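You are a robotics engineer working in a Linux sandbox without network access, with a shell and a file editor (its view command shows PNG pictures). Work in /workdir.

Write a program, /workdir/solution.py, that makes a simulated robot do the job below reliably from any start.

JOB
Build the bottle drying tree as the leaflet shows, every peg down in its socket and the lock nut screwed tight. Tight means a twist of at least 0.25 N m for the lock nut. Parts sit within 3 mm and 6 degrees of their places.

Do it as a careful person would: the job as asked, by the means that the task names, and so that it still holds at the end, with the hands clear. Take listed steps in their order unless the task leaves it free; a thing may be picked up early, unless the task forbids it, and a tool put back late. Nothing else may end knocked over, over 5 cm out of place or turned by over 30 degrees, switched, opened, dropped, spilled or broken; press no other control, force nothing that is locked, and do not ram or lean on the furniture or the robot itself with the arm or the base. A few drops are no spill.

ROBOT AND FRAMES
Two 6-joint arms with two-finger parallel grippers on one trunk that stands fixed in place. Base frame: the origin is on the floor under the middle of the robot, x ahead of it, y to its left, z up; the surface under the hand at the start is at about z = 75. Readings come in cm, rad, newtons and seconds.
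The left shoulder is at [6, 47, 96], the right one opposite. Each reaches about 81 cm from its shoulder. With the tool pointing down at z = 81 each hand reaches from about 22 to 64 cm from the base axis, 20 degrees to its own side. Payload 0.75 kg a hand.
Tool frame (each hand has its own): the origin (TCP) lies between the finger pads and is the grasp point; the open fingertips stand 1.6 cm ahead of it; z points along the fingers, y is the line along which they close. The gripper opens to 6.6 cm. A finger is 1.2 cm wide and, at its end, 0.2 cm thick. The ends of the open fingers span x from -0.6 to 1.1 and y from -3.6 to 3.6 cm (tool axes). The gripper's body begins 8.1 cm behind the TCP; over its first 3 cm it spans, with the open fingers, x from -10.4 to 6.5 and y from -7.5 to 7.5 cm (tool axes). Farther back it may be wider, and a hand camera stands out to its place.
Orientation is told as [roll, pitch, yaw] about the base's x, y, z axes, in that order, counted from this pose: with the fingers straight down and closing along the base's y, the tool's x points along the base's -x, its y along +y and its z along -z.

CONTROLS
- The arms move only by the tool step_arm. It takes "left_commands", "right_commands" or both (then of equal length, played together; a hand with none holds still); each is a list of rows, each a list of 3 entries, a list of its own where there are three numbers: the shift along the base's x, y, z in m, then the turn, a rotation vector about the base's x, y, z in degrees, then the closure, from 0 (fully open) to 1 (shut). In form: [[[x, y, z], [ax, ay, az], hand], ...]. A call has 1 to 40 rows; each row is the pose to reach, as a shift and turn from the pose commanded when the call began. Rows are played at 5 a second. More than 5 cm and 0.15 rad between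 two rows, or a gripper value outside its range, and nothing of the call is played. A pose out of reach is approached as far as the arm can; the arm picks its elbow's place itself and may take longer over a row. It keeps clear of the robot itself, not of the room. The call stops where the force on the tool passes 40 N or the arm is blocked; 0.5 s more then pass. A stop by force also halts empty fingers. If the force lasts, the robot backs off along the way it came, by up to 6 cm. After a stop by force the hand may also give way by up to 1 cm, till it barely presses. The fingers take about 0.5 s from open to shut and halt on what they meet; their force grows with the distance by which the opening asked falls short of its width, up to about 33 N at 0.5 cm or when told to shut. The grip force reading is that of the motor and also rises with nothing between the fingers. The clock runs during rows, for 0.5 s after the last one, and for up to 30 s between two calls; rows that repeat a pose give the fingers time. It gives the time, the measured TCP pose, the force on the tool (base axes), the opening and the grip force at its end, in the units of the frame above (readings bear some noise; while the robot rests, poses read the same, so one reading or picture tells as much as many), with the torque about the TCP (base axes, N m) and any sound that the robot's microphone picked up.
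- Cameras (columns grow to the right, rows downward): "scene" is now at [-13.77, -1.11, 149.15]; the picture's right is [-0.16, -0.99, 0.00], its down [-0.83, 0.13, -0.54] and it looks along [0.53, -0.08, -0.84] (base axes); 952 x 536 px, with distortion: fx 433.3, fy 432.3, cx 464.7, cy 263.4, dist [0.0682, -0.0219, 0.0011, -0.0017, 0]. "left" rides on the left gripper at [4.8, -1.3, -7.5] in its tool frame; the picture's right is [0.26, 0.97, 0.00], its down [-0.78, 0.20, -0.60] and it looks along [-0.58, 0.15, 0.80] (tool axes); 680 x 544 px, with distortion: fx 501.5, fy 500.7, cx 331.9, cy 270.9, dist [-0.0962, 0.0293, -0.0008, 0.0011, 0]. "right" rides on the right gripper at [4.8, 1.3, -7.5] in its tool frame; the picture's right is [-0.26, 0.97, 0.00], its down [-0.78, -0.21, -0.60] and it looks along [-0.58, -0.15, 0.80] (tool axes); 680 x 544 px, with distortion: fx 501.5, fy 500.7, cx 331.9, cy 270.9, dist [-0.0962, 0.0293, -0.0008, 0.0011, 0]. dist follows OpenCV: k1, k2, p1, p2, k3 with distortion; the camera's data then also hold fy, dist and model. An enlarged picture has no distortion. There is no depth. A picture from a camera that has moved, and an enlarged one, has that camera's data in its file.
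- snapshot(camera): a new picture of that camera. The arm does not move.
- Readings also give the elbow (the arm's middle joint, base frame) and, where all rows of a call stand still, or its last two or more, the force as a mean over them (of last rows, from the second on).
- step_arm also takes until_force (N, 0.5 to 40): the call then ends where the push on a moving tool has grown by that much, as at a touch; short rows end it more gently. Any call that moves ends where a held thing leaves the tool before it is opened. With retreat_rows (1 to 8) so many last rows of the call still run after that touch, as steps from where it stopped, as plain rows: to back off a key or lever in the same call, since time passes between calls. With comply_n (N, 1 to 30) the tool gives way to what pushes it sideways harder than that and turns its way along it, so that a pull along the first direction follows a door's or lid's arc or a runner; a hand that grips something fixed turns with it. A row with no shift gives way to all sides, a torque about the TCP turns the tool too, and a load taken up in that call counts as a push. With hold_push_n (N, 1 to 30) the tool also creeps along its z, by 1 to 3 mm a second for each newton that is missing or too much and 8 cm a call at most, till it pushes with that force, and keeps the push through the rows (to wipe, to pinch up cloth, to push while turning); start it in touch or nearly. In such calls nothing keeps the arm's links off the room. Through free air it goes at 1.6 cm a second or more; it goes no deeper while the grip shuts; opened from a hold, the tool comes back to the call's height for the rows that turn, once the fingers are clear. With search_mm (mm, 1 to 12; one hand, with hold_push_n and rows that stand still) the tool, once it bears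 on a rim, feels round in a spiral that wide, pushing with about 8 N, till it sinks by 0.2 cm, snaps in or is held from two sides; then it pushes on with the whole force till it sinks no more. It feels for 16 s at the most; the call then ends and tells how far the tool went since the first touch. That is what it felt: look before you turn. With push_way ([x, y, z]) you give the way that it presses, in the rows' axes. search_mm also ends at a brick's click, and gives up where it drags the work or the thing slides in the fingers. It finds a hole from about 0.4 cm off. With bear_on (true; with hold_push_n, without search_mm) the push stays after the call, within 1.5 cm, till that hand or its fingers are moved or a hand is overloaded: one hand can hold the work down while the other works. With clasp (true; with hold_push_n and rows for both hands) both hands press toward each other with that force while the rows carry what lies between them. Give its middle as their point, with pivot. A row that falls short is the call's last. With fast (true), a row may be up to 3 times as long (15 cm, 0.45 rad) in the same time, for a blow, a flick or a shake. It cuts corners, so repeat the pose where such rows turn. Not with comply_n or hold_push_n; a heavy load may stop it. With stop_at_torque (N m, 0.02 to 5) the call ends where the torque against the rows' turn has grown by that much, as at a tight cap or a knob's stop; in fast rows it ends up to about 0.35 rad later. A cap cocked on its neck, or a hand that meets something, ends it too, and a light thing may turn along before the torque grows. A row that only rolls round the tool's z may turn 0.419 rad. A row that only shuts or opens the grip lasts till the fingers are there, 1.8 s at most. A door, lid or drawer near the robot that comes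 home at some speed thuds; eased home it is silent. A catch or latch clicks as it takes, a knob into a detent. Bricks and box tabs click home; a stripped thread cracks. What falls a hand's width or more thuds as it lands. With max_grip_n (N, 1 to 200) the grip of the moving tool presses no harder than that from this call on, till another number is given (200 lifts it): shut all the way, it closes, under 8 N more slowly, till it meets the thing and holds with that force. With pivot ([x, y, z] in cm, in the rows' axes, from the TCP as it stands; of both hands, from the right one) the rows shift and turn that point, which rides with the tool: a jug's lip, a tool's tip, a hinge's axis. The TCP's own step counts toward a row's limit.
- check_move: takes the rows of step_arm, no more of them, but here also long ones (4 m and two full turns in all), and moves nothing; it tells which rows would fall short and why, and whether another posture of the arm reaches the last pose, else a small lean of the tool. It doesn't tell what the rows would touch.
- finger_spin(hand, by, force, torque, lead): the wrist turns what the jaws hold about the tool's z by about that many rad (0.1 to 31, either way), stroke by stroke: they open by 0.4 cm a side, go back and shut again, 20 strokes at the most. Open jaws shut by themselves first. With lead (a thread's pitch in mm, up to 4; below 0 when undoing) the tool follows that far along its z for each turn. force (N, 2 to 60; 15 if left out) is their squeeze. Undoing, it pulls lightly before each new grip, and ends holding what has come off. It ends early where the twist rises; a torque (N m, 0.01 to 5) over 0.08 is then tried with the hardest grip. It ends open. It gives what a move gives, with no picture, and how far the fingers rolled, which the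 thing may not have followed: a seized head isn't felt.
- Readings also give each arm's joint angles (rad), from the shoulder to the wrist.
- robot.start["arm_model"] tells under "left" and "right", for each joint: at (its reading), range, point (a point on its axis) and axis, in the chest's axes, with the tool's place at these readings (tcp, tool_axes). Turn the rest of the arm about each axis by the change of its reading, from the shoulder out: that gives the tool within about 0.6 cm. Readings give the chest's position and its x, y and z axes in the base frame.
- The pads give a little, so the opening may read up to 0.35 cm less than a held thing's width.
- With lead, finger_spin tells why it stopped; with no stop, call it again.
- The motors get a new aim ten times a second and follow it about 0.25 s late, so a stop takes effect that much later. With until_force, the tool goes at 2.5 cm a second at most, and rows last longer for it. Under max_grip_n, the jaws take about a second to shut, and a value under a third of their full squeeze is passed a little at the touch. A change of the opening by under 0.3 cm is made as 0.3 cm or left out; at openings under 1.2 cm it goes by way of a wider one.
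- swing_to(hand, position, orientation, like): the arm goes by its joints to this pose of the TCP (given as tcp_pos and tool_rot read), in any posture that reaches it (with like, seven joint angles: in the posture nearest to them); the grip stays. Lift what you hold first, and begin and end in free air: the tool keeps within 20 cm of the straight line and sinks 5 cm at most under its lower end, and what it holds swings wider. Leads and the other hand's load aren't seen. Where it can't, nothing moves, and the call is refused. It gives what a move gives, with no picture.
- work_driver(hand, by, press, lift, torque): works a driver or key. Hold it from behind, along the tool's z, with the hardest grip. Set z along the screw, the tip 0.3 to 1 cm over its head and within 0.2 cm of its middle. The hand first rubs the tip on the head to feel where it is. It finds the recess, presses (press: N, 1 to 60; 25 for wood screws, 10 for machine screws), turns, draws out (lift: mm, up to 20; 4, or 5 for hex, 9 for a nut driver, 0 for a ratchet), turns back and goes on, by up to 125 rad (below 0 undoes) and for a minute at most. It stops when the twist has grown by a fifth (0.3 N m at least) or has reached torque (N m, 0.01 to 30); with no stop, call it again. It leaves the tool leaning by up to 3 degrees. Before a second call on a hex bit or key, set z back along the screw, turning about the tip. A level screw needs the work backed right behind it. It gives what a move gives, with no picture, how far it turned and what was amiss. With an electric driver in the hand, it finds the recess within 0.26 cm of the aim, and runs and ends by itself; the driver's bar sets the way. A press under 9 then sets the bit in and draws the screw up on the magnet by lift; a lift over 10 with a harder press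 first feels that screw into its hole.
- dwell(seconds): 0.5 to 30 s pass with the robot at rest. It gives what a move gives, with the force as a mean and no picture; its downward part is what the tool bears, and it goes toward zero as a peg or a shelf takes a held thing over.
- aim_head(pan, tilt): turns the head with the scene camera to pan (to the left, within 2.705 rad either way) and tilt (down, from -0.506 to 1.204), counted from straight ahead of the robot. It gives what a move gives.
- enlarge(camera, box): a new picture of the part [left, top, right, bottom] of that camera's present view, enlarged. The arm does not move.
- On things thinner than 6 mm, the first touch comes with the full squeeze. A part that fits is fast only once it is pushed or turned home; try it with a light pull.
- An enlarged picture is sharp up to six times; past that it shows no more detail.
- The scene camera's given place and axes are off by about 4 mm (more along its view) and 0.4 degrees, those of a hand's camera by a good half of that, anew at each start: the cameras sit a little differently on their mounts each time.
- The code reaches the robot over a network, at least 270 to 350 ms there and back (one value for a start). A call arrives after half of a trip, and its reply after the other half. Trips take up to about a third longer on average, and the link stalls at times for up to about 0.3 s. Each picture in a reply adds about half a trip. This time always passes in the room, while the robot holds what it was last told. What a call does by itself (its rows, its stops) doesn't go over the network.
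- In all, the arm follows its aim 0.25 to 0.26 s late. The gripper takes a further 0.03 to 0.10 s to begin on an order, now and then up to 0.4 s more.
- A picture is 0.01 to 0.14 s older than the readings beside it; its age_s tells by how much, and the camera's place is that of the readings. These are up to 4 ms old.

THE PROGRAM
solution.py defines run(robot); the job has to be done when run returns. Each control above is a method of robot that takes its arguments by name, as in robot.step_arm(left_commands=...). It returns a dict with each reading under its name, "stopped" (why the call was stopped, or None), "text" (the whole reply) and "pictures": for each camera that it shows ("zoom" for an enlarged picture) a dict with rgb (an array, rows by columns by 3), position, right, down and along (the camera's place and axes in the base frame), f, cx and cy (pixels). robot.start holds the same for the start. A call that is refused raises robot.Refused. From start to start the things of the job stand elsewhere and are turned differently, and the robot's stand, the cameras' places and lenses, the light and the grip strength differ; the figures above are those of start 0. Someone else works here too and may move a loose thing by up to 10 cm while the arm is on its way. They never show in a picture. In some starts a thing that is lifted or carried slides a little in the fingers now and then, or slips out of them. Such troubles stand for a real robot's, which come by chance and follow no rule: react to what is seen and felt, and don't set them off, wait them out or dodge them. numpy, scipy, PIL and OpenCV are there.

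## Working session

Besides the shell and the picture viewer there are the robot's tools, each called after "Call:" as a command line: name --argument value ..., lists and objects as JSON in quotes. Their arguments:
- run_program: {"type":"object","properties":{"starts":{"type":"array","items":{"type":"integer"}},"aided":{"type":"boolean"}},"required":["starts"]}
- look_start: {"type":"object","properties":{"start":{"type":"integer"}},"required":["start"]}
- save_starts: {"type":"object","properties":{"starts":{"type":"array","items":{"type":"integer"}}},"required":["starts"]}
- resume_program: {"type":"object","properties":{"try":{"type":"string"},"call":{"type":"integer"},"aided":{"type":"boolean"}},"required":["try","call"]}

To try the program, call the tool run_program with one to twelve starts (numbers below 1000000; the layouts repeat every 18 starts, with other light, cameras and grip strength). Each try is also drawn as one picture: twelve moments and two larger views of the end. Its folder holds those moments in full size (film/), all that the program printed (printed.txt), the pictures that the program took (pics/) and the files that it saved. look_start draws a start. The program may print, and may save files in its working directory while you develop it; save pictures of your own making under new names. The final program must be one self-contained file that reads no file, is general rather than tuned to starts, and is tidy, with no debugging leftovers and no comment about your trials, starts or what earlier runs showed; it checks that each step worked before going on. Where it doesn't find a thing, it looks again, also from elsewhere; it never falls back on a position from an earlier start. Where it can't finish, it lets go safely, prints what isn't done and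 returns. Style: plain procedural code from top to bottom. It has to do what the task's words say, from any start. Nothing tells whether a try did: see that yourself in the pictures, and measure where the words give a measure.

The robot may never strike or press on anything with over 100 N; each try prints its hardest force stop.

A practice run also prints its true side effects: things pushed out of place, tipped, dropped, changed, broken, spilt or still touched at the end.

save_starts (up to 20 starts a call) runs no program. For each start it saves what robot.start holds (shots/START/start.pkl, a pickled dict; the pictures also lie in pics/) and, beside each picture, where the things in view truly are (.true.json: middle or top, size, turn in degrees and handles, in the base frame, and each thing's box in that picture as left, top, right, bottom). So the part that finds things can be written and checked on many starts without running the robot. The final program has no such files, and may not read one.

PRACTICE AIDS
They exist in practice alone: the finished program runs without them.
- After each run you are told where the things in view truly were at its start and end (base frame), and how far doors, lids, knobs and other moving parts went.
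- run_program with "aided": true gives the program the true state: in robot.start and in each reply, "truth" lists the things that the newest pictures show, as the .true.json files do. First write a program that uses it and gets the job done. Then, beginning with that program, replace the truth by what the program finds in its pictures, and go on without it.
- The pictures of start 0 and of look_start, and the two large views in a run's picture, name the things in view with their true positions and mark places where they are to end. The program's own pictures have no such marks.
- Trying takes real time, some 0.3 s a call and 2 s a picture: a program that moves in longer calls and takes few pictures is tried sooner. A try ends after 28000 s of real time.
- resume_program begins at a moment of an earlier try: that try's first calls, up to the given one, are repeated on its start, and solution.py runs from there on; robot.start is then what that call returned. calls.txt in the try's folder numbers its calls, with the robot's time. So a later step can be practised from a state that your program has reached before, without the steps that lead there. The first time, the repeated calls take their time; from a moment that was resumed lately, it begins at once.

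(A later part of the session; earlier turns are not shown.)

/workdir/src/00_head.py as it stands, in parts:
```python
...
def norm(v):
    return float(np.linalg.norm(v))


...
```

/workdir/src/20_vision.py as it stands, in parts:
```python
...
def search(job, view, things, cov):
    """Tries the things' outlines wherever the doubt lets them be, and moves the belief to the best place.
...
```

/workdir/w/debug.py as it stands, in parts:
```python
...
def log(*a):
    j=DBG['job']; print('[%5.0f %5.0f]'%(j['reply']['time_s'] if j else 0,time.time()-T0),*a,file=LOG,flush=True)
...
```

```bash
cd /workdir && cat > w/slides.py <<'E'
import re,glob,sys,numpy as np
np.set_printoptions(precision=2,suppress=True,linewidth=200)
H={'ring':1.4,'red':3.7,'green':3.7,'long':10.3,'short':6.8,'nut':2.35}; A={}
for f in sorted(glob.glob('runs/%s_start*/log.txt'%sys.argv[1])):
    tilt=0
    for l in open(f):
        m=re.search(r'PLAN_(SLEEVE|PEG|NUT).* tilt (\d+)',l)
        if m: tilt=int(m[2]); A.setdefault(('tilts',m[1]),[]).append(tilt)
        m=re.search(r'LOOK_AT_HELD (\w+) ([\d.]+) pads \[([^]]*)\]',l)
        if m:
            p=np.array(m[3].split(),float); d=np.r_[p[:2],p[2]-H[m[1]],p[4]-tilt]; A.setdefault(m[1],[]).append(d)
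            if np.linalg.norm(d[:3])>0.42 or abs(d[3])>4.5: print(f.split('/')[1],l[:14],m[1],m[2],d)
for k,v in A.items(): print(k,len(v),np.unique(v,return_counts=True) if k[0]=='tilts' else (np.mean(v,0),np.std(v,0)))
E
python3 w/slides.py 026; for s in 5 9; do grep -B12 "peg is not seen in" runs/026_start$s/log.txt | head -13| sed 's/lead.*//' | cut -c1-260 | grep -vE "settle" | uniq -w 24; done
```

```text
026_start0 [ 1287  3228]  long 0.85 [ 0.14 -0.08 -0.79 -0.98]
026_start0 [ 1294  3246]  long 0.84 [ 0.12 -0.07 -0.81 -1.03]
026_start1 [  878  2142]  long 0.86 [-0.01  0.02  0.03  6.22]
026_start1 [  886  2166]  long 0.84 [-0.03  0.03  0.04  6.31]
026_start10 [  115   277]  ring 0.86 [0.11 0.35 0.24 0.72]
026_start10 [ 1060  2642]  long 0.89 [-0.07 -0.    0.44  0.14]
026_start10 [ 1066  2661]  long 0.88 [-0.07 -0.    0.44  0.14]
026_start10 [ 1234  3135]  long 0.78 [-0.3   0.11  0.46  1.22]
026_start10 [ 1242  3152]  long 0.76 [-0.3   0.11  0.46  1.24]
026_start10 [ 2358  6415]  short 0.94 [-0.11  0.18  0.37  0.73]
026_start10 [ 2366  6436]  short 0.92 [-0.12  0.19  0.36  0.69]
026_start12 [  407  1029]  long 0.85 [-0.01  0.05  0.35 17.45]
026_start12 [  419  1057]  long 0.84 [-0.    0.04  0.36 17.69]
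026_start12 [  749  1762]  ring 0.83 [0.05 0.19 0.46 0.57]
026_start3 [  683  1719]  long 0.79 [ 0.07 -0.06  0.14  6.71]
026_start3 [  692  1742]  long 0.84 [ 0.07 -0.05  0.11  6.72]
026_start3 [ 1421  3716]  long 0.79 [ 0.03 -0.04 -0.44 -0.22]
026_start3 [ 1428  3739]  long 0.82 [ 0.01 -0.03 -0.46 -0.42]
026_start3 [ 1439  3772]  long 0.75 [ 0.02 -0.03 -0.53  0.57]
026_start3 [ 1447  3794]  long 0.82 [-0.01 -0.02 -0.53  1.22]
026_start4 [ 1395  3444]  long 0.87 [-0.   -0.02 -0.16  6.79]
026_start4 [ 1402  3460]  long 0.82 [ 0.03 -0.03 -0.13  6.93]
026_start5 [ 1655  4086]  long 0.78 [-0.03 -0.01 -0.1  -4.75]
026_start5 [ 1659  4097]  long 0.73 [-0.   -0.02 -0.09 -4.62]
026_start6 [ 1516  3814]  long 0.79 [ 0.17 -0.06  0.3   5.67]
026_start6 [ 1524  3832]  long 0.82 [ 0.16 -0.05  0.3   5.9 ]
026_start6 [ 2134  5339]  ring 0.81 [0.25 0.11 0.69 0.41]
026_start6 [ 2143  5361]  ring 0.91 [0.16 0.07 0.62 0.97]
026_start8 [  540  1333]  long 0.86 [-0.21  0.05 -0.17 32.95]
026_start8 [  557  1361]  long 0.67 [-0.29  0.09 -0.16 32.87]
026_start8 [ 1598  3983]  long 0.94 [ 0.3  -0.21  0.49  1.42]
026_start8 [ 1606  4001]  long 0.92 [ 0.29 -0.2   0.5   1.32]
026_start8 [ 2140  5462]  short 0.81 [-0.02  0.   -0.23  5.49]
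026_start8 [ 2148  5481]  short 0.83 [ 0.01 -0.02 -0.21  5.91]
('tilts', 'SLEEVE') 76 (array([25, 30, 35, 40, 45, 50, 55, 60]), array([ 6,  6, 15, 30,  1,  1, 10,  7]))
ring 73 (array([0.01, 0.  , 0.02, 0.44]), array([0.09, 0.13, 0.15, 1.03]))
red 21 (array([ 0.03, -0.01,  0.03,  0.  ]), array([0.06, 0.05, 0.11, 0.32]))
('tilts', 'PEG') 122 (array([ 0,  5, 10, 15, 20, 25]), array([98, 14,  5,  3,  1,  1]))
long 186 (array([-0.01,  0.  ,  0.03,  1.12]), array([0.09, 0.05, 0.2 , 4.07]))
green 10 (array([ 0.03,  0.01, -0.03,  0.17]), array([0.05, 0.05, 0.08, 0.46]))
short 73 (array([-0.02,  0.01, -0.02,  0.71]), array([0.05, 0.05, 0.12, 0.95]))
('tilts', 'NUT') 8 (array([30, 35, 40, 45, 50]), array([1, 1, 3, 1, 2]))
nut 21 (array([ 0.07,  0.01, -0.05, -0.26]), array([0.08, 0.04, 0.1 , 1.19]))
[  584  1385] fit 34 surprise 1.8 cam 0.03,0.05 0.02,0.02 | base 0.79/4111 nut 0.91/386 ring 1.00/276 red 0.82/2272 long 0.92/203 long 0.92/211 long 0.69/238 long 0.86/155 short 0.92/168 long 0.83/808
[  584  1385] LOOK_AT_HELD long 0.83 pads [ -0.05   0.02  10.42 152.26   0.76] rel [  0.06  -4.55   7.56   0.24 -32.93  35.93] cpu 0.9
[  587  1388] go left tcp [38.76  4.31 92.54] miss [ 0.15 -0.26  0.18] [-0.4  -0.27 -0.07] F [-7.8, 10.3, 0.7] M [0.26, 0.22, 0.03] w 1.05 
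[  594  1401] go left tcp [39.28  3.86 91.15] miss [ 0.04 -0.04  0.1 ] [-0.09 -0.08  0.13] F [-6.3, 9.4, 0.0] M [0.01, 0.1, 0.0] w 1.05 
[  596  1408] go left tcp [39.72  3.31 90.1 ] miss [-0.01 -0.08  0.07] [-0.11 -0.06  0.19] F [-9.2, 9.3, 1.9] M [0.27, 0.2, 0.01] w 1.05 
[  597  1412] set_grip left tcp [39.76  3.28 90.13]  F [-7.3, 8.4, 1.7] M [0.3, 0.16, 0.01] w 3.05 
[  600  1416] go left tcp [38.27  5.09 93.41] miss [ 0.06  0.15 -0.01] [ 0.08 -0.18  0.31] F [10.1, -10.7, -3.4] M [-0.24, -0.14, -0.03] w 3.05 
[  600  1422] fit 35 surprise 4.9 cam 0.04,0.13 0.02,0.04 | base 0.80/5066 nut 0.90/367 ring 0.99/276 red 0.82/2188 long 0.89/202 long 0.94/210 long 0.69/282 long 0.32/702 d0.11,2.5 long 0.79/173 short 0.94/167
[  600  1423] fit 35 surprise 4.9 cam 0.04,0.13 0.02,0.04 | base 0.80/5066 nut 0.90/367 ring 0.99/276 red 0.82/2188 long 0.89/202 long 0.93/210 long 0.69/282 long 0.32/702 d0.11,2.5 long 0.79/169 short 0.94/167
[  600  1423]   REJECTED
[  600  1423] TROUBLE Trouble('the peg is not seen in its socket')
[ 1153  2759] fit 62 surprise 1.8 cam 0.02,0.05 0.01,0.02 | base 0.82/2231 nut 0.82/479 ring 0.95/319 red 0.69/1252 red 0.88/943 green 0.85/2196 long 0.89/202 long 0.82/650 long 0.61/174 long 0.91/278 long 0.82/335 long 0.59/544 long 0.83/821
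[ 1153  2759] LOOK_AT_HELD long 0.83 pads [ -0.02   0.03  10.3  -24.5    0.54] rel [  3.25  -2.99  14.29  23.7  -23.08  -8.55] cpu 1.2
[ 1157  2763] go left tcp [35.39  6.88 99.08] miss [ 0.03 -0.04  0.08] [-0.47  0.07  0.11] F [0.3, -3.6, 5.9] M [0.28, 0.06, 0.13] w 1.04 
[ 1163  2777] go left tcp [36.05  6.45 97.75] miss [-0.12 -0.03  0.06] [ 0.16 -0.16 -0.15] F [-6.7, 12.0, -1.6] M [0.22, 0.11, 0.1] w 1.04 
[ 1165  2786] go left tcp [36.69  6.02 96.78] miss [-0.11 -0.11  0.11] [ 0.05  0.08 -0.07] F [-7.9, 10.9, -1.2] M [0.26, 0.07, 0.12] w 1.04 
[ 1167  2792] set_grip left tcp [36.72  6.03 96.78]  F [1.4, -3.0, 0.8] M [0.02, 0.08, 0.03] w 3.06 
[ 1169  2797] go left tcp [ 34.63   7.13 100.11] miss [-0.1   0.03  0.04] [ 0.   -0.08 -0.25] F [8.0, -13.6, 0.2] M [-0.17, -0.18, -0.17] w 3.06 
[ 1169  2803] fit 63 surprise 2.8 cam 0.03,0.06 0.02,0.02 | base 0.85/2672 nut 0.81/480 ring 0.95/318 red 0.63/1261 red 0.85/928 green 0.82/2104 long 0.79/200 long 0.91/618 long 0.45/274 long 0.91/298 long 0.37/699 long 0.79/353 long 0.53/533
[ 1169  2804] fit 63 surprise 2.8 cam 0.03,0.06 0.02,0.02 | base 0.85/2673 nut 0.81/480 ring 0.95/318 red 0.63/1260 red 0.85/928 green 0.82/2104 long 0.79/200 long 0.91/618 long 0.45/274 long 0.91/298 long 0.38/699 long 0.78/353 long 0.52/533
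[ 1169  2805] fit 63 surprise 2.8 cam 0.03,0.06 0.02,0.02 | base 0.85/2673 nut 0.81/480 ring 0.95/318 red 0.63/1260 red 0.85/928 green 0.82/2104 long 0.79/200 long 0.91/618 long 0.45/274 long 0.91/298 long 0.37/699 long 0.78/353 long 0.52/533
[ 1169  2805]   REJECTED
[ 1169  2805] TROUBLE Trouble('the peg is not seen in its socket')
```

```bash
cd /workdir; wc -l src/*.py w/debug.py w/dry.py; cat build.sh; cat src/00_head.py src/10_shapes.py
```

```text
   77 src/00_head.py
  167 src/10_shapes.py
   67 src/15_arm_model.py
   75 src/18_belief.py
  257 src/20_vision.py
  256 src/25_finding.py
  151 src/30_motion.py
  139 src/35_planning.py
   91 src/40_steps.py
  223 src/50_handling.py
  166 src/60_pegs.py
  132 src/70_nut.py
   81 src/80_run.py
  103 w/debug.py
   63 w/dry.py
 2048 total
#!/bin/sh
# ./build.sh [dev files...]  -> solution.py
cd /workdir; cat src/[0-9]*.py "$@" > solution.py; python3 -m py_compile solution.py && wc -l solution.py
"""Builds the bottle drying tree. Lengths are in cm, angles in rad, poses are 4 x 4 matrices."""
import functools
import itertools

import cv2
import numpy as np
from scipy.linalg import block_diag
from scipy.spatial import ConvexHull
from scipy.spatial.distance import cdist
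from scipy.spatial.transform import Rotation

DEG = np.pi / 180
X, Y, Z = np.eye(3)


# ---------------------------------------------------------------- geometry

def unit(v):
    return np.asarray(v, float) / np.linalg.norm(v, axis=-1, keepdims=True)


def norm(v):
    return float(np.linalg.norm(v))


def rot(vector):
    return cv2.Rodrigues(np.asarray(vector, float))[0]


def rotvec(matrix):
    return Rotation.from_matrix(matrix[:3, :3]).as_rotvec()


def frame(position=(0, 0, 0), axes=np.eye(3)):
    pose = np.eye(4)
    pose[:3, :3], pose[:3, 3] = axes, position
    return pose


def spin(vector):
    return frame(axes=rot(vector))


def inv(pose):
    return frame(-pose[:3, 3] @ pose[:3, :3], pose[:3, :3].T)


def place(pose, points):
    return np.asarray(points, float) @ pose[:3, :3].T + pose[:3, 3]


def nudge(pose, twist):
    """The pose shifted by twist[:3] and turned about its own origin by twist[3:], in base axes."""
    return frame(pose[:3, 3] + twist[:3], rot(twist[3:]) @ pose[:3, :3])


def twist_to(start, goal):
    return np.r_[goal[:3, 3] - start[:3, 3], rotvec(goal[:3, :3] @ start[:3, :3].T)]


def angle(a, b):
    return float(np.arccos(np.clip(unit(a) @ unit(b), -1, 1)))


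def wrap(value, period=2 * np.pi):
    return (value + period / 2) % period - period / 2


def heading(vector):
    return float(np.arctan2(vector[1], vector[0]))


def turn_onto(a, b):
    """The least rotation that takes direction a to direction b."""
    axis = np.cross(a, b)
    return rot(axis / max(norm(axis), 1e-9) * angle(a, b))


# ---------------------------------------------------------------- the parts' shapes
# A shape holds edge samples (point, tangent and, on a tube's outline, its signed radius),
# convex solids (as planes) that hide what lies behind them, and balls to keep the hands off.

SIZE = dict(hub_r=2.0, hub_h=4.6, ring_r=1.85, ring_h=2.0, hole=1.03,
            lean=35 * DEG, mouth_out=4.0, mouth_up=2.91, socket_len=2.7, socket_r=0.95, bore_r=0.76,
            peg_r=0.6, tray_r=11.17, rim=0.4, rim_h=2.0, floor_h=0.55, collar_r=2.6, collar_h=2.0,
            post=1.0, post_h=21.4, bevel=0.25, stud_r=0.47, stud_h=23.1,
            nut_r=2.25, nut_h=2.97, neck_r=1.67, neck_h=1.67, nut_bevel=0.3,
            rack_h=1.9, board_x=26.0, board_y=38.0, board_h=1.2)
PEG_LENGTH = {"long": 11.5, "short": 8.0}
FACES = 14


def circle(centre, axis, radius, count):
    turn = np.arange(count) * 2 * np.pi / count
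    flat = np.c_[np.cos(turn), np.sin(turn), np.zeros(count)]
    return centre + radius * flat @ turn_onto(Z, axis).T


def hull(points):
    """The planes of the points' convex hull, padded to a common count."""
    planes = np.unique(ConvexHull(points).equations.round(5), axis=0)
    return planes[np.minimum(np.arange(FACES + 2), len(planes) - 1)]


def line_edges(a, b, step, radius=0.0):
    count = max(2, round(norm(np.subtract(b, a)) / step))
    share = (np.arange(count)[:, None] + 0.5) / count
    return np.c_[a + share * np.subtract(b, a), np.tile([*unit(np.subtract(b, a)), radius, step], (count, 1))]


def loop_edges(corners, step):
    return np.vstack([line_edges(a, b, step) for a, b in zip(corners, np.roll(corners, 1, 0))])


def circle_edges(centre, axis, radius, step):
    points = circle(centre, axis, radius, round(2 * np.pi * radius / step))
    return np.c_[points, unit(np.cross(axis, points - centre)), np.tile([0, step], (len(points), 1))]


def make_shape(edges=(), solids=(), balls=()):
    return {"edges": np.vstack([np.zeros((0, 8)), *edges]),
            "solids": np.reshape(solids, (-1, FACES + 2, 4)),
            "balls": np.vstack([np.zeros((0, 4)), *balls])}


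def join(*shapes):
    return {key: np.concatenate([shape[key] for shape in shapes]) for key in shapes[0]}


def moved(shape, pose):
    edges, solids, balls = (shape[key].copy() for key in ("edges", "solids", "balls"))
    edges[:, :3], edges[:, 3:6] = place(pose, edges[:, :3]), edges[:, 3:6] @ pose[:3, :3].T
    solids[..., :3] = solids[..., :3] @ pose[:3, :3].T
    solids[..., 3] -= solids[..., :3] @ pose[:3, 3]
    balls[:, :3] = place(pose, balls[:, :3])
    return {"edges": edges, "solids": solids, "balls": balls}


def tube(low, high, radius, step=0.25, ends=(True, True)):
    """An upright cylinder between two heights."""
    edges = [line_edges(low * Z, high * Z, step, side * radius) for side in (-1, 1)]
    edges += [circle_edges(z * Z, Z, radius, step) for z, shown in zip((low, high), ends) if shown]
    solid = hull(np.vstack([circle(z * Z, Z, radius, FACES) for z in (low, high)]))
    ball = min(radius, 0.6, (high - low) / 2)
    heights = np.linspace(low + ball, high - ball, max(2, round((high - low) / 0.7)))
    rings = [circle(z * Z, Z, radius - ball, max(1, round(8 * (radius - ball)))) for z in heights]
    return make_shape(edges, [solid], [np.c_[ring, np.full(len(ring), ball)] for ring in rings])


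def square(half, z):
    return np.array([[half, half, z], [-half, half, z], [-half, -half, z], [half, -half, z]])


def sleeve(radius, height):
    """A spacer ring or a hub's body; the origin is in the middle of its underside."""
    holes = [loop_edges(square(SIZE["hole"], z), 0.15) for z in (0.05, height - 0.03)]
    bow = np.linspace(-1, 1, 6) * np.arccos(SIZE["hole"] / radius)
    wall = np.array([[radius * np.cos(turn), radius * np.sin(turn), z] for turn in bow for z in (0.08, height - 0.03)])
    walls = [hull(place(spin(Z * turn * DEG), wall)) for turn in (0, 90, 180, 270)]
    return join(dict(tube(0.08, height - 0.03, radius), solids=np.array(walls)), make_shape(holes))


def socket_pose(colour, index):
    """A socket's mouth on its hub, with z pointing out of it."""
    turn = spin(Z * (index * 90 + (45 if colour == "green" else 0)) * DEG)
    return turn @ frame([SIZE["mouth_out"], 0, SIZE["mouth_up"]], rot(Y * SIZE["lean"]))


def hub_shape(colour):
    socket = join(tube(-SIZE["socket_len"], 0, SIZE["socket_r"], 0.2),
                  make_shape([circle_edges(0 * Z, Z, SIZE["bore_r"], 0.15)]))
    return join(sleeve(SIZE["hub_r"], SIZE["hub_h"]), *[moved(socket, socket_pose(colour, i)) for i in range(4)])


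def ring_shape():
    return sleeve(SIZE["ring_r"], SIZE["ring_h"])


def peg_shape(length):
    """A peg; the origin is in the middle of its lower end."""
    return tube(0.1, length - 0.1, SIZE["peg_r"], 0.25)


def nut_shape():
    top, neck, radius, bevel = (SIZE[key] for key in ("nut_h", "neck_h", "nut_r", "nut_bevel"))
    return join(tube(0, neck, SIZE["neck_r"], ends=(True, False)), tube(neck, top - bevel, radius),
                make_shape([circle_edges(top * Z, Z, radius - bevel, 0.25)]))


def base_shape():
    """The tray with its square post; the origin is in the middle of its underside."""
    radius, rim, half, top, bevel = (SIZE[key] for key in ("tray_r", "rim_h", "post", "post_h", "bevel"))
    foot, shoulder, crown = square(half, SIZE["collar_h"]), square(half, top), square(half - bevel, top + bevel)
    edges = [circle_edges(z * Z, Z, r, 0.7) for z, r in ((0.13, radius), (rim, radius), (rim, radius - SIZE["rim"]))]
    edges += [line_edges(a, b, 0.35) for a, b in zip(foot, shoulder)]
    edges += [loop_edges(foot, 0.25), loop_edges(shoulder, 0.15)]
    wall = np.c_[circle((rim - 0.4) * Z, Z, radius - 0.3, 90), np.full(90, 0.4)]
    post = np.c_[np.linspace(SIZE["collar_h"] * Z, (top - 1) * Z, 24), np.full(24, 1.4 * half)]
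    floor = hull(np.vstack([circle(z * Z, Z, radius, FACES) for z in (0, SIZE["floor_h"])]))
    return join(make_shape(edges, [floor, hull(np.vstack([foot, shoulder, crown]))], [wall, post]),
                tube(SIZE["floor_h"], SIZE["collar_h"] - 0.28, SIZE["collar_r"], 0.3),
                tube(top + bevel, SIZE["stud_h"], SIZE["stud_r"], 0.2, (False, True)))


def box_corners(xs, ys, zs):
    return np.array([[x, y, z] for x in xs for y in ys for z in zs], float)


def slab(half_x, half_y, low, high, step):
    """A box about the z axis, with balls along its upper edges."""
    loops = [square(1.0, z) * [half_x, half_y, 1] for z in (low, high)]
    ball = min((high - low) / 2, 0.6)
    rim = loop_edges(square(1.0, high - ball) * [half_x - ball, half_y - ball, 1], 1.2)[:, :3]
    return make_shape([loop_edges(loop, step) for loop in loops], [hull(np.vstack(loops))], [np.c_[rim, np.full(len(rim), ball)]])


def rack_holes(kind):
    return [np.array([x, y, 0]) for x in ((-2.75, 2.75) if kind == "long" else (0,)) for y in (-6.6, -2.2, 2.2, 6.6)]


def rack_shape(kind):
    return slab(4.35 if kind == "long" else 1.55, 8.5, 0, SIZE["rack_h"], 0.5)


def leaflet_shape():
    """The sheet, leaning back; the origin is in the middle of its foot."""
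    grid = np.array([[x, y, -0.8, 0.8] for x in np.linspace(-14.5, 14.5, 15) for y in np.linspace(-20.5, 20.5, 21)])
    sheet = join(slab(14.85, 21, -0.3, 0, 1.2), make_shape(balls=[grid]))
    return moved(sheet, spin(-Y * 61 * DEG) @ frame([14.85, 0, 0]))


def gripper_blocks(hand, width):
    """The corners of the gripper's convex blocks in its tool frame; the fingers come first."""
    blocks = []
    for side in (-1, 1):
        tip = box_corners((-0.6, 0.6), side * (width / 2 + np.array([0, 0.2])), [1.6])
        heel = box_corners((-3.0, 2.7), side * (width / 2 + np.array([0.5, 2.6])), [-4.9, -7.5])
        blocks.append(np.vstack([tip, heel]))
    lens = 1.3 * SIDE[hand]
    return blocks + [box_corners((-3.0, 2.7), (-7.5, 7.5), (-7.4, -10.5)),
                     box_corners((-4.3, 1.8), (-2.5, 2.5), (-8.1, -22)),
                     box_corners((-11.8, -4), (-2.2, 2.2), (-9, -13.8)),
                     box_corners((2.7, 5.9), (lens - 1, lens + 1), (-6.7, -8.9))]
```

```bash
cd /workdir; cat src/60_pegs.py src/70_nut.py src/80_run.py
```

```text
# ---------------------------------------------------------------- turning the base
# The base is too heavy for the grip on its stud to turn it at rest, but turns easily while it is swayed.

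STUD_OPENING, STUD_GRIP = 2.6, 21.95


def top_hub(job):
    hubs = [thing for thing in job["all"] if thing["placed"] and thing["kind"] in ("red", "green")]
    return max(hubs, key=lambda hub: pose_of(job, hub)[2, 3])


def turned(job, yaw):
    """The motion of all that turns with the base."""
    return on_post(job, 0, yaw) @ inv(on_post(job, 0))


def plan_turn(job, arm, turn):
    """As much of the turn as the hand can make at a go, and its pose on the stud; None if that is little."""
    tree, plans = [other_arm(job, arm), *group_of(job, job["base"])], []
    among_pegs = surroundings(job, arm, [thing for thing in tree if thing.get("kind") not in PEG_LENGTH])
    beside, foot = surroundings(job, arm, tree), on_post(job, 0)[:3, 3]
    for part in np.sign(turn) * np.arange(min(abs(turn), 110 * DEG), 14 * DEG, -10 * DEG):
        for tilt, aside in itertools.product(np.arange(25, 61, 5) * DEG, np.arange(-20, 21, 10) * DEG):
            azimuth = heading(foot - shoulder(arm["hand"])) + aside - part / 2
            tool = frame(foot) @ grip_at(STUD_GRIP + 0.9 * np.cos(tilt) + 0.6 * np.sin(tilt), azimuth, tilt)
            stages = [(among_pegs, 0), (among_pegs, part / 3), (beside, part / 2 - aside), (beside, part)]
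            rating = min(merit(room, turned(job, yaw) @ tool @ frame(-back * Z), STUD_OPENING, 0.4)
                         for room, yaw in stages for back in (0, 5.5))
            plans.append((rating - 0.5 * abs(tilt - 0.8) - 0.5 * abs(aside), len(plans), part, tool))
        if max(plans)[0] > -1.2:
            return max(plans)[2:]
    return max(plans)[2:] if plans and max(plans)[0] > -10 else None


def swing_round(job, arm, turn):
    """Swings the hand round the stud, bearing some of the base's weight and swaying it from side to side."""
    A, N, LIFT, PUSH = DBG['sway']
    phases = np.arange(10 * round(abs(turn) * N / (60 * DEG)) + 11) * np.pi / 5
    swell = np.clip(np.minimum(phases, phases[-1] - phases) / np.pi, 0, 1)
    shares = np.cumsum(np.cos(phases - 0.3) ** 2 * (swell > 0.9))
    side, tool = unit(np.cross(Z, on_post(job, 0)[:3, 3] - shoulder(arm["hand"]))), pose_of(job, arm)
    poses = [frame(sway * side) @ turned(job, yaw) @ tool for sway, yaw in zip(A * swell * np.sin(phases), turn * shares / shares[-1])]
    bear(job, arm, poses, swell[:, None] * (np.outer(PUSH * np.sign(np.cos(phases)), side) + LIFT * Z), PAD)


def find_turn(job, start, turn):
    """Looks by how much of the angle the base has turned from its pose at the start."""
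    base, view = job["base"], look(job, "left")
    yaws = np.linspace(0, turn, int(abs(turn) / (7 * DEG)) + 2)
    ways = [(start @ spin(Z * yaw), doubt([0.5, 0.5, 0.02], [0.1, 0.1, 3])) for yaw in yaws]
    fix(job, [view], base, job["board"], *best_of(job, view, base, job["board"], ways)[1:])
    check(observe(job, ["right", "scene"], [base, top_hub(job)], on_post(job, 10)[:3, 3], 16), "the base is not seen after its turn")


def turn_base(job, arm, turn, tool):
    base = job["base"]
    watch(job, other_arm(job, arm), on_post(job, stack_top(job) - 2)[:3, 3], 36)
    approach(job, arm, base, inv(on_post(job, 0)) @ tool, STUD_OPENING, ["right", "left"])
    start = on_post(job, 0)
    try:
        set_grip(job, arm, 0)
        check(grips(arm, base), "the fingers have missed the stud")
        swing_round(job, arm, turn)
    finally:
        set_grip(job, arm, STUD_OPENING)
        go(job, arm, pose_of(job, arm) @ frame(-5.5 * Z), free=False)
    find_turn(job, start, turn)


# ---------------------------------------------------------------- pegs

PEG_DEPTH, PEG_OPENING = 2.3, 3.0


def in_socket(job, hub, index, height, yaw=0.0):
    """A peg's pose with its end this far out of the socket's mouth."""
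    return pose_of(job, hub) @ socket_pose(hub["kind"], index) @ frame(height * Z, rot(Z * yaw))


def bearing(job, hub, index):
    """By how much a socket faces past the left shoulder, anticlockwise."""
    ahead = heading(in_socket(job, hub, index, 0)[:3, 2]) - heading(shoulder("left") - on_post(job, 0)[:3, 3])
    return (ahead + 25 * DEG) % (2 * np.pi) - 25 * DEG


def present_socket(job, hub):
    """Turns the base clockwise till a free socket faces the left arm; gives that socket."""
    arm, filled = job["arms"]["right"], [peg["socket"] for peg in job["all"] if peg["parent"] is hub and peg["placed"]]
    for _ in range(8):
        ahead, index = min((bearing(job, hub, index), index) for index in range(4) if index not in filled)
        plan = plan_turn(job, arm, -1.1 * ahead) if ahead > 25 * DEG else None
        if plan is None:
            return index
        turn_base(job, arm, *plan)
    raise Trouble("the base does not turn")


def way_in(job, room, hub, index, grip):
    """The best turn of a peg in this grip about its own axis for going into the socket: a rating and the turn."""
    ways = []
    for yaw in np.arange(0, 360, 15) * DEG:
        tools = [in_socket(job, hub, index, height, yaw) @ grip for height in (-PEG_DEPTH, 2.5)]
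        ways.append((min(merit(room, tool, PEG_OPENING) for tool in tools) - 0.5 * abs(tools[0][2, 1]), yaw))
    return max(ways)


def plan_peg(job, arm, kind, hub, index):
    """Chooses a peg and the grip on it."""
    room, plans = surroundings(job, arm, [other_arm(job, arm)]), []
    for tilt in np.arange(0, 31, 5) * DEG:
        entry = way_in(job, room, hub, index, grip_at(PEG_LENGTH[kind] - 1.2, 0, tilt))[0]
        for peg in job["things"]:
            if peg["kind"] == kind and not peg["placed"]:
                pose = pose_of(job, peg)
                for turn in np.arange(-40, 41, 20) * DEG:
                    azimuth = heading(pose[:3, 3] - shoulder(arm["hand"])) + turn - heading(pose[:3, 0])
                    grip = grip_at(PEG_LENGTH[kind] - 1.2, azimuth, tilt)
                    rating = min(merit(room, pose @ grip @ frame(-back * Z), PEG_OPENING) for back in (0, 5.5))
                    plans.append((rating + entry - 3 * tilt - 0.3 * abs(turn), len(plans), peg, grip))
    check(plans and max(plans)[0] > -20, f"no {NAME[kind]} is found within reach")
    return max(plans)[2:]


def put_peg(job, kind):
    arm, hub = job["arms"]["left"], top_hub(job)
    index = present_socket(job, hub)
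    if held_by(job, arm) is None:
        pick(job, arm, *plan_peg(job, arm, kind, hub, index), PEG_OPENING)
    peg = held_by(job, arm)
    peg["socket"], yaw = index, way_in(job, surroundings(job, arm, [other_arm(job, arm)]), hub, index, grip_of(job, arm, peg))[1]
    travel(job, arm, in_socket(job, hub, index, 2.0, yaw) @ grip_of(job, arm, peg))
    watch(job, other_arm(job, arm), in_socket(job, hub, index, 2)[:3, 3], 30)
    for _ in range(3):
        for height in (1.0, 0.4):
            look_at_held(job, arm, peg)
            hover(job, arm, peg, in_socket(job, hub, index, height, yaw))
        go(job, arm, in_socket(job, hub, index, -1.2, yaw) @ grip_of(job, arm, peg), 0.35, free=False)
        if height_over(job, peg, in_socket(job, hub, index, 0)) < -0.65:
            return seat_peg(job, arm, peg, hub, yaw)
        go(job, arm, in_socket(job, hub, index, 2.0, yaw) @ grip_of(job, arm, peg), free=False)
        jostle(job, hub, 0.3, 3)
    raise Trouble("the peg does not go into its socket")


def seat_peg(job, arm, peg, hub, yaw):
    """Pushes the peg to the bottom of its socket, lets go and looks whether it is down."""
    index, grip = peg["socket"], grip_of(job, arm, peg)
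    peg["haunts"].append(haunt(job, hub, in_socket(job, hub, index, -PEG_DEPTH, yaw), True))
    for attempt in range(3):
        if attempt:
            approach(job, arm, peg, grip, PEG_OPENING, ["left", "right"])
            shut_on(job, arm, peg)
        go(job, arm, in_socket(job, hub, index, -PEG_DEPTH - 0.15 - 0.4 * attempt, yaw) @ grip_of(job, arm, peg), 0.25, free=False)
        set_grip(job, arm, PEG_OPENING)
        attach(job, peg, hub, in_socket(job, hub, index, -PEG_DEPTH, yaw), doubt([0.03, 0.03, 0.5], [1.5, 1.5, 0.01]))
        go(job, arm, pose_of(job, arm) @ frame(-4 * Z))
        jostle(job, hub)
        if not observe(job, ["left", "right"], [peg]):
            set_lost(job, peg, True)
            raise Trouble("the peg is not seen in its socket")
        if height_over(job, peg, in_socket(job, hub, index, -PEG_DEPTH)) < 0.25:
            peg["placed"] = True
            return
    raise Trouble("the peg does not go down in its socket")


# ---------------------------------------------------------------- the lock nut
# The hand swings round the stud, so that its fingers turn the nut about the stud's axis.

NUT_GRIP, NUT_OPENING, NUT_TWIST = 2.35, 5.7, 0.5


def nut_tool(job, height, azimuth, tilt):
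    """The tool's pose on the nut at this height on the stud; the azimuth counts from the robot's x."""
    return frame(on_post(job, height)[:3, 3]) @ grip_at(NUT_GRIP, azimuth, tilt)


def stroke_range(job, room, height, tilt):
    """The azimuths between which the hand can swing round the stud, first the one from which it tightens."""
    ends = [heading(on_post(job, 0)[:3, 3] - shoulder(room["hand"]))] * 2
    for side, step in enumerate((5 * DEG, -5 * DEG)):
        for _ in range(12):
            tool = nut_tool(job, height, ends[side] + step, tilt)
            reach = min(ease(room["hand"], pose) for pose in (tool, frame(2 * Z) @ tool, tool @ frame(-5 * Z)))
            if reach < 0.1 or clearance(room, tool, NUT_OPENING) < 0.4:
                break
            ends[side] += step
    return ends


def plan_nut(job, nut):
    """Chooses the arm and the grip with which the nut is set on the stud and given its first turn."""
    plans = []
    for arm, tilt in itertools.product(job["arms"].values(), np.arange(10, 61, 5) * DEG):
        room, pose = surroundings(job, arm), pose_of(job, nut)
        first, last = stroke_range(job, room, SIZE["stud_h"] - 0.3, tilt)
        for azimuth in np.arange(0, 360, 15) * DEG:
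            grip = grip_at(NUT_GRIP, azimuth, tilt)
            rating = min(merit(room, pose @ grip @ frame(-back * Z), OPENING) for back in (0, 5.5))
            plans.append((rating + 2 * (first - last) - abs(tilt - 0.7) - 20 * (first - last < 0.5), len(plans), arm, nut, grip))
    check(max(plans)[0] > -10, "the lock nut is out of reach")
    return max(plans)[2:]


def on_stud(job, nut, depth):
    """Whether the nut sits square on the stud, and at least that far down from its tip."""
    pose = inv(on_post(job, SIZE["stud_h"])) @ pose_of(job, nut)
    return norm(pose[:2, 3]) < 0.2 and pose[2, 3] < -depth and angle(pose[:3, 2], Z) < 5 * DEG


def put_nut(job):
    nut, tip = job["nut"], SIZE["stud_h"]
    check(not nut["lost"], "the lock nut is not found")
    if "hand" not in nut["parent"]:
        rest(job)
        pick(job, *plan_nut(job, nut), OPENING)
    arm = nut["parent"]
    grip = grip_of(job, arm, nut)
    first, last = stroke_range(job, surroundings(job, arm), tip - 0.3, angle(grip[:3, 2], -Z))
    yaw = first - heading(-grip[:3, 0]) - heading(on_post(job, 0)[:3, 0])
    nut["haunts"].append(haunt(job, job["base"], on_post(job, tip - 0.25), True))
    for _ in range(3):
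        travel(job, arm, on_post(job, tip + 1.5, yaw) @ grip_of(job, arm, nut))
        watch(job, other_arm(job, arm), on_post(job, tip)[:3, 3], 30)
        for height in (0.5, 0.3):
            look_at_held(job, arm, nut)
            hover(job, arm, nut, on_post(job, tip + height, yaw))
        press(job, arm, nut, [on_post(job, tip, yaw)] * 6, range(1, 7))
        yaws = np.linspace(yaw, yaw - first + last, 26)
        press(job, arm, nut, [on_post(job, tip - 0.1, turn) for turn in yaws], [4] * len(yaws))
        jostle(job, job["base"])
        look_at_held(job, arm, nut)
        if on_stud(job, nut, 0.12):
            height = height_over(job, nut, on_post(job, 0))
            press(job, arm, nut, [on_post(job, height, yaws[-1])] * 2, [0, 0])
            set_grip(job, arm, NUT_OPENING)
            attach(job, nut, job["base"], on_post(job, height), doubt([0.05, 0.05, 0.2], [2, 2, 0.1]))
            nut["placed"] = True
            return go(job, arm, pose_of(job, arm) @ frame(-5 * Z))
        go(job, arm, on_post(job, tip + 1.5, yaws[-1]) @ grip_of(job, arm, nut), free=False)
    raise Trouble("the lock nut does not take on its thread")


def plan_strokes(job):
    """The arm and the tilt that give the longest strokes on the nut, all the way down."""
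    plans = []
    for arm, tilt in itertools.product(job["arms"].values(), np.arange(10, 66, 5) * DEG):
        room = surroundings(job, arm, [job["nut"]])
        spans = [np.subtract(*stroke_range(job, room, height, tilt)) for height in (stack_top(job), SIZE["stud_h"])]
        plans.append((min(spans) - 0.5 * abs(tilt - 0.7), len(plans), arm, tilt))
    check(max(plans)[0] > 0, "the lock nut is out of reach")
    return max(plans)[2:]


def stroke(job, arm, height, azimuths, tilt):
    """Turns the nut through the azimuths; tells whether the twist has risen to that of a tight nut."""
    set_grip(job, arm, 0)
    check(grips(arm, job["nut"]), "the fingers have missed the lock nut")
    push = -2 * Z * (height > SIZE["stud_h"] - 0.45)
    try:
        bear(job, arm, [nut_tool(job, height, azimuth, tilt) for azimuth in azimuths], push, PAD, stop_at_torque=NUT_TWIST)
    except Trouble:
        if "torque" not in job["reply"]["stopped"]:
            raise
    risen = bool(job["reply"]["stopped"]) or job["reply"][arm["hand"] + "_moment"][2] > NUT_TWIST + 0.3
    set_grip(job, arm, NUT_OPENING)
    return risen


def tighten_nut(job):
    nut, rises = job["nut"], 0
    rest(job)
    arm, tilt = plan_strokes(job)
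    watch(job, other_arm(job, arm), on_post(job, SIZE["stud_h"])[:3, 3], 32)
    set_grip(job, arm, NUT_OPENING)
    for count in range(50):
        height = height_over(job, nut, on_post(job, 0))
        first, last = stroke_range(job, surroundings(job, arm, [nut]), height, tilt)
        if count == 0:
            travel(job, arm, nut_tool(job, height, first, tilt) @ frame(-4 * Z))
            go(job, arm, nut_tool(job, height, first, tilt))
        else:
            back = np.linspace(heading(pose_of(job, arm)[:3, 2]), first, 16)
            glide(job, arm, [backward(arm["hand"], nut_tool(job, height, azimuth, tilt)) for azimuth in back])
        loosen(job, nut, doubt([0.02, 0.02, 0.1], [0.5, 0.5, 0.1]))
        jostle(job, nut, 0.2, 4)
        check(observe(job, ["left", "right"], [nut]) and on_stud(job, nut, 0.1), "the lock nut is not seen on the stud")
        height = height_over(job, nut, on_post(job, 0))
        gap = height - stack_top(job)
        if rises >= 2 and gap < 0.15:
            job["tight"] = True
            return go(job, arm, pose_of(job, arm) @ frame(-5 * Z))
        settle(job, arm, nut_tool(job, height, first, tilt), 0.15, PAD, 2)
        azimuths = np.linspace(first, last, int((first - last) / (1.5 * DEG if gap < 0.15 else 4.5 * DEG)) + 2)
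        rises = rises + 1 if stroke(job, arm, height, azimuths, tilt) else 0
    raise Trouble("the lock nut does not get tight")


# ---------------------------------------------------------------- the whole job

ORDER = ["ring", "red", *["long"] * 4, "ring", "green", *["long"] * 4, "ring", "red", *["short"] * 4, "nut"]


def progress(job):
    return sum(thing["placed"] for thing in job["all"])


def free_hands(job):
    """Opens each hand that holds no loose part."""
    for arm in job["arms"].values():
        part = held_by(job, arm)
        if part is not None and not grips(arm, part):
            set_lost(job, part, True)
        if arm["closure"] == 1:
            width = 0 if held_by(job, arm) is not None else min(arm["width"] + 1.4, OPENING)
            set_grip(job, arm, width, max_grip_n=FULL_GRIP)


def regain(job):
    """Clears the view and finds all things that stand on the board anew."""
    free_hands(job)
    rest(job)
    for thing in job["things"]:
        if thing["parent"] is job["board"] and is_needed(job, thing):
            mislay(job, thing)
    hunt(job)


def next_step(job, after_trouble):
    if job["board"]["lost"]:
        survey(job)
    elif after_trouble:
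        regain(job)
    check(not job["base"]["lost"], "the base is not found")
    for arm in job["arms"].values():
        if not arm["calibrated"]:
            calibrate(job, arm)
    if missing(job) and progress(job) == 0 and not after_trouble:
        hunt(job)
    kind = ORDER[progress(job)] if progress(job) < len(ORDER) else None
    if kind in THICKNESS:
        put_sleeve(job, kind)
    elif kind in PEG_LENGTH:
        put_peg(job, kind)
    elif kind == "nut":
        put_nut(job)
    else:
        tighten_nut(job)


def leave(job):
    """Sets down what is held and takes the hands away."""
    free_hands(job)
    for arm in job["arms"].values():
        if held_by(job, arm) is not None:
            put_back(job, arm)
    rest(job)


def run(robot):
    job, troubles, after_trouble = new_job(robot), [], False
    while not job["tight"] and troubles.count(progress(job)) < 5:
        try:
            next_step(job, after_trouble)
            after_trouble = False
        except (Trouble, robot.Refused) as trouble:
            print(f"Step {progress(job) + 1}: {trouble}.")
            troubles.append(progress(job))
            after_trouble = True
    try:
        leave(job)
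    except (Trouble, robot.Refused) as trouble:
        print(f"The hands are not clear: {trouble}.")
    left_out = [NAME[kind] for kind in ORDER[progress(job):]]
    if left_out:
        print("Not fitted: " + ", ".join(left_out) + ".")
    print("The tree is built and its lock nut is tight." if job["tight"] else "The lock nut is not tight.")
```

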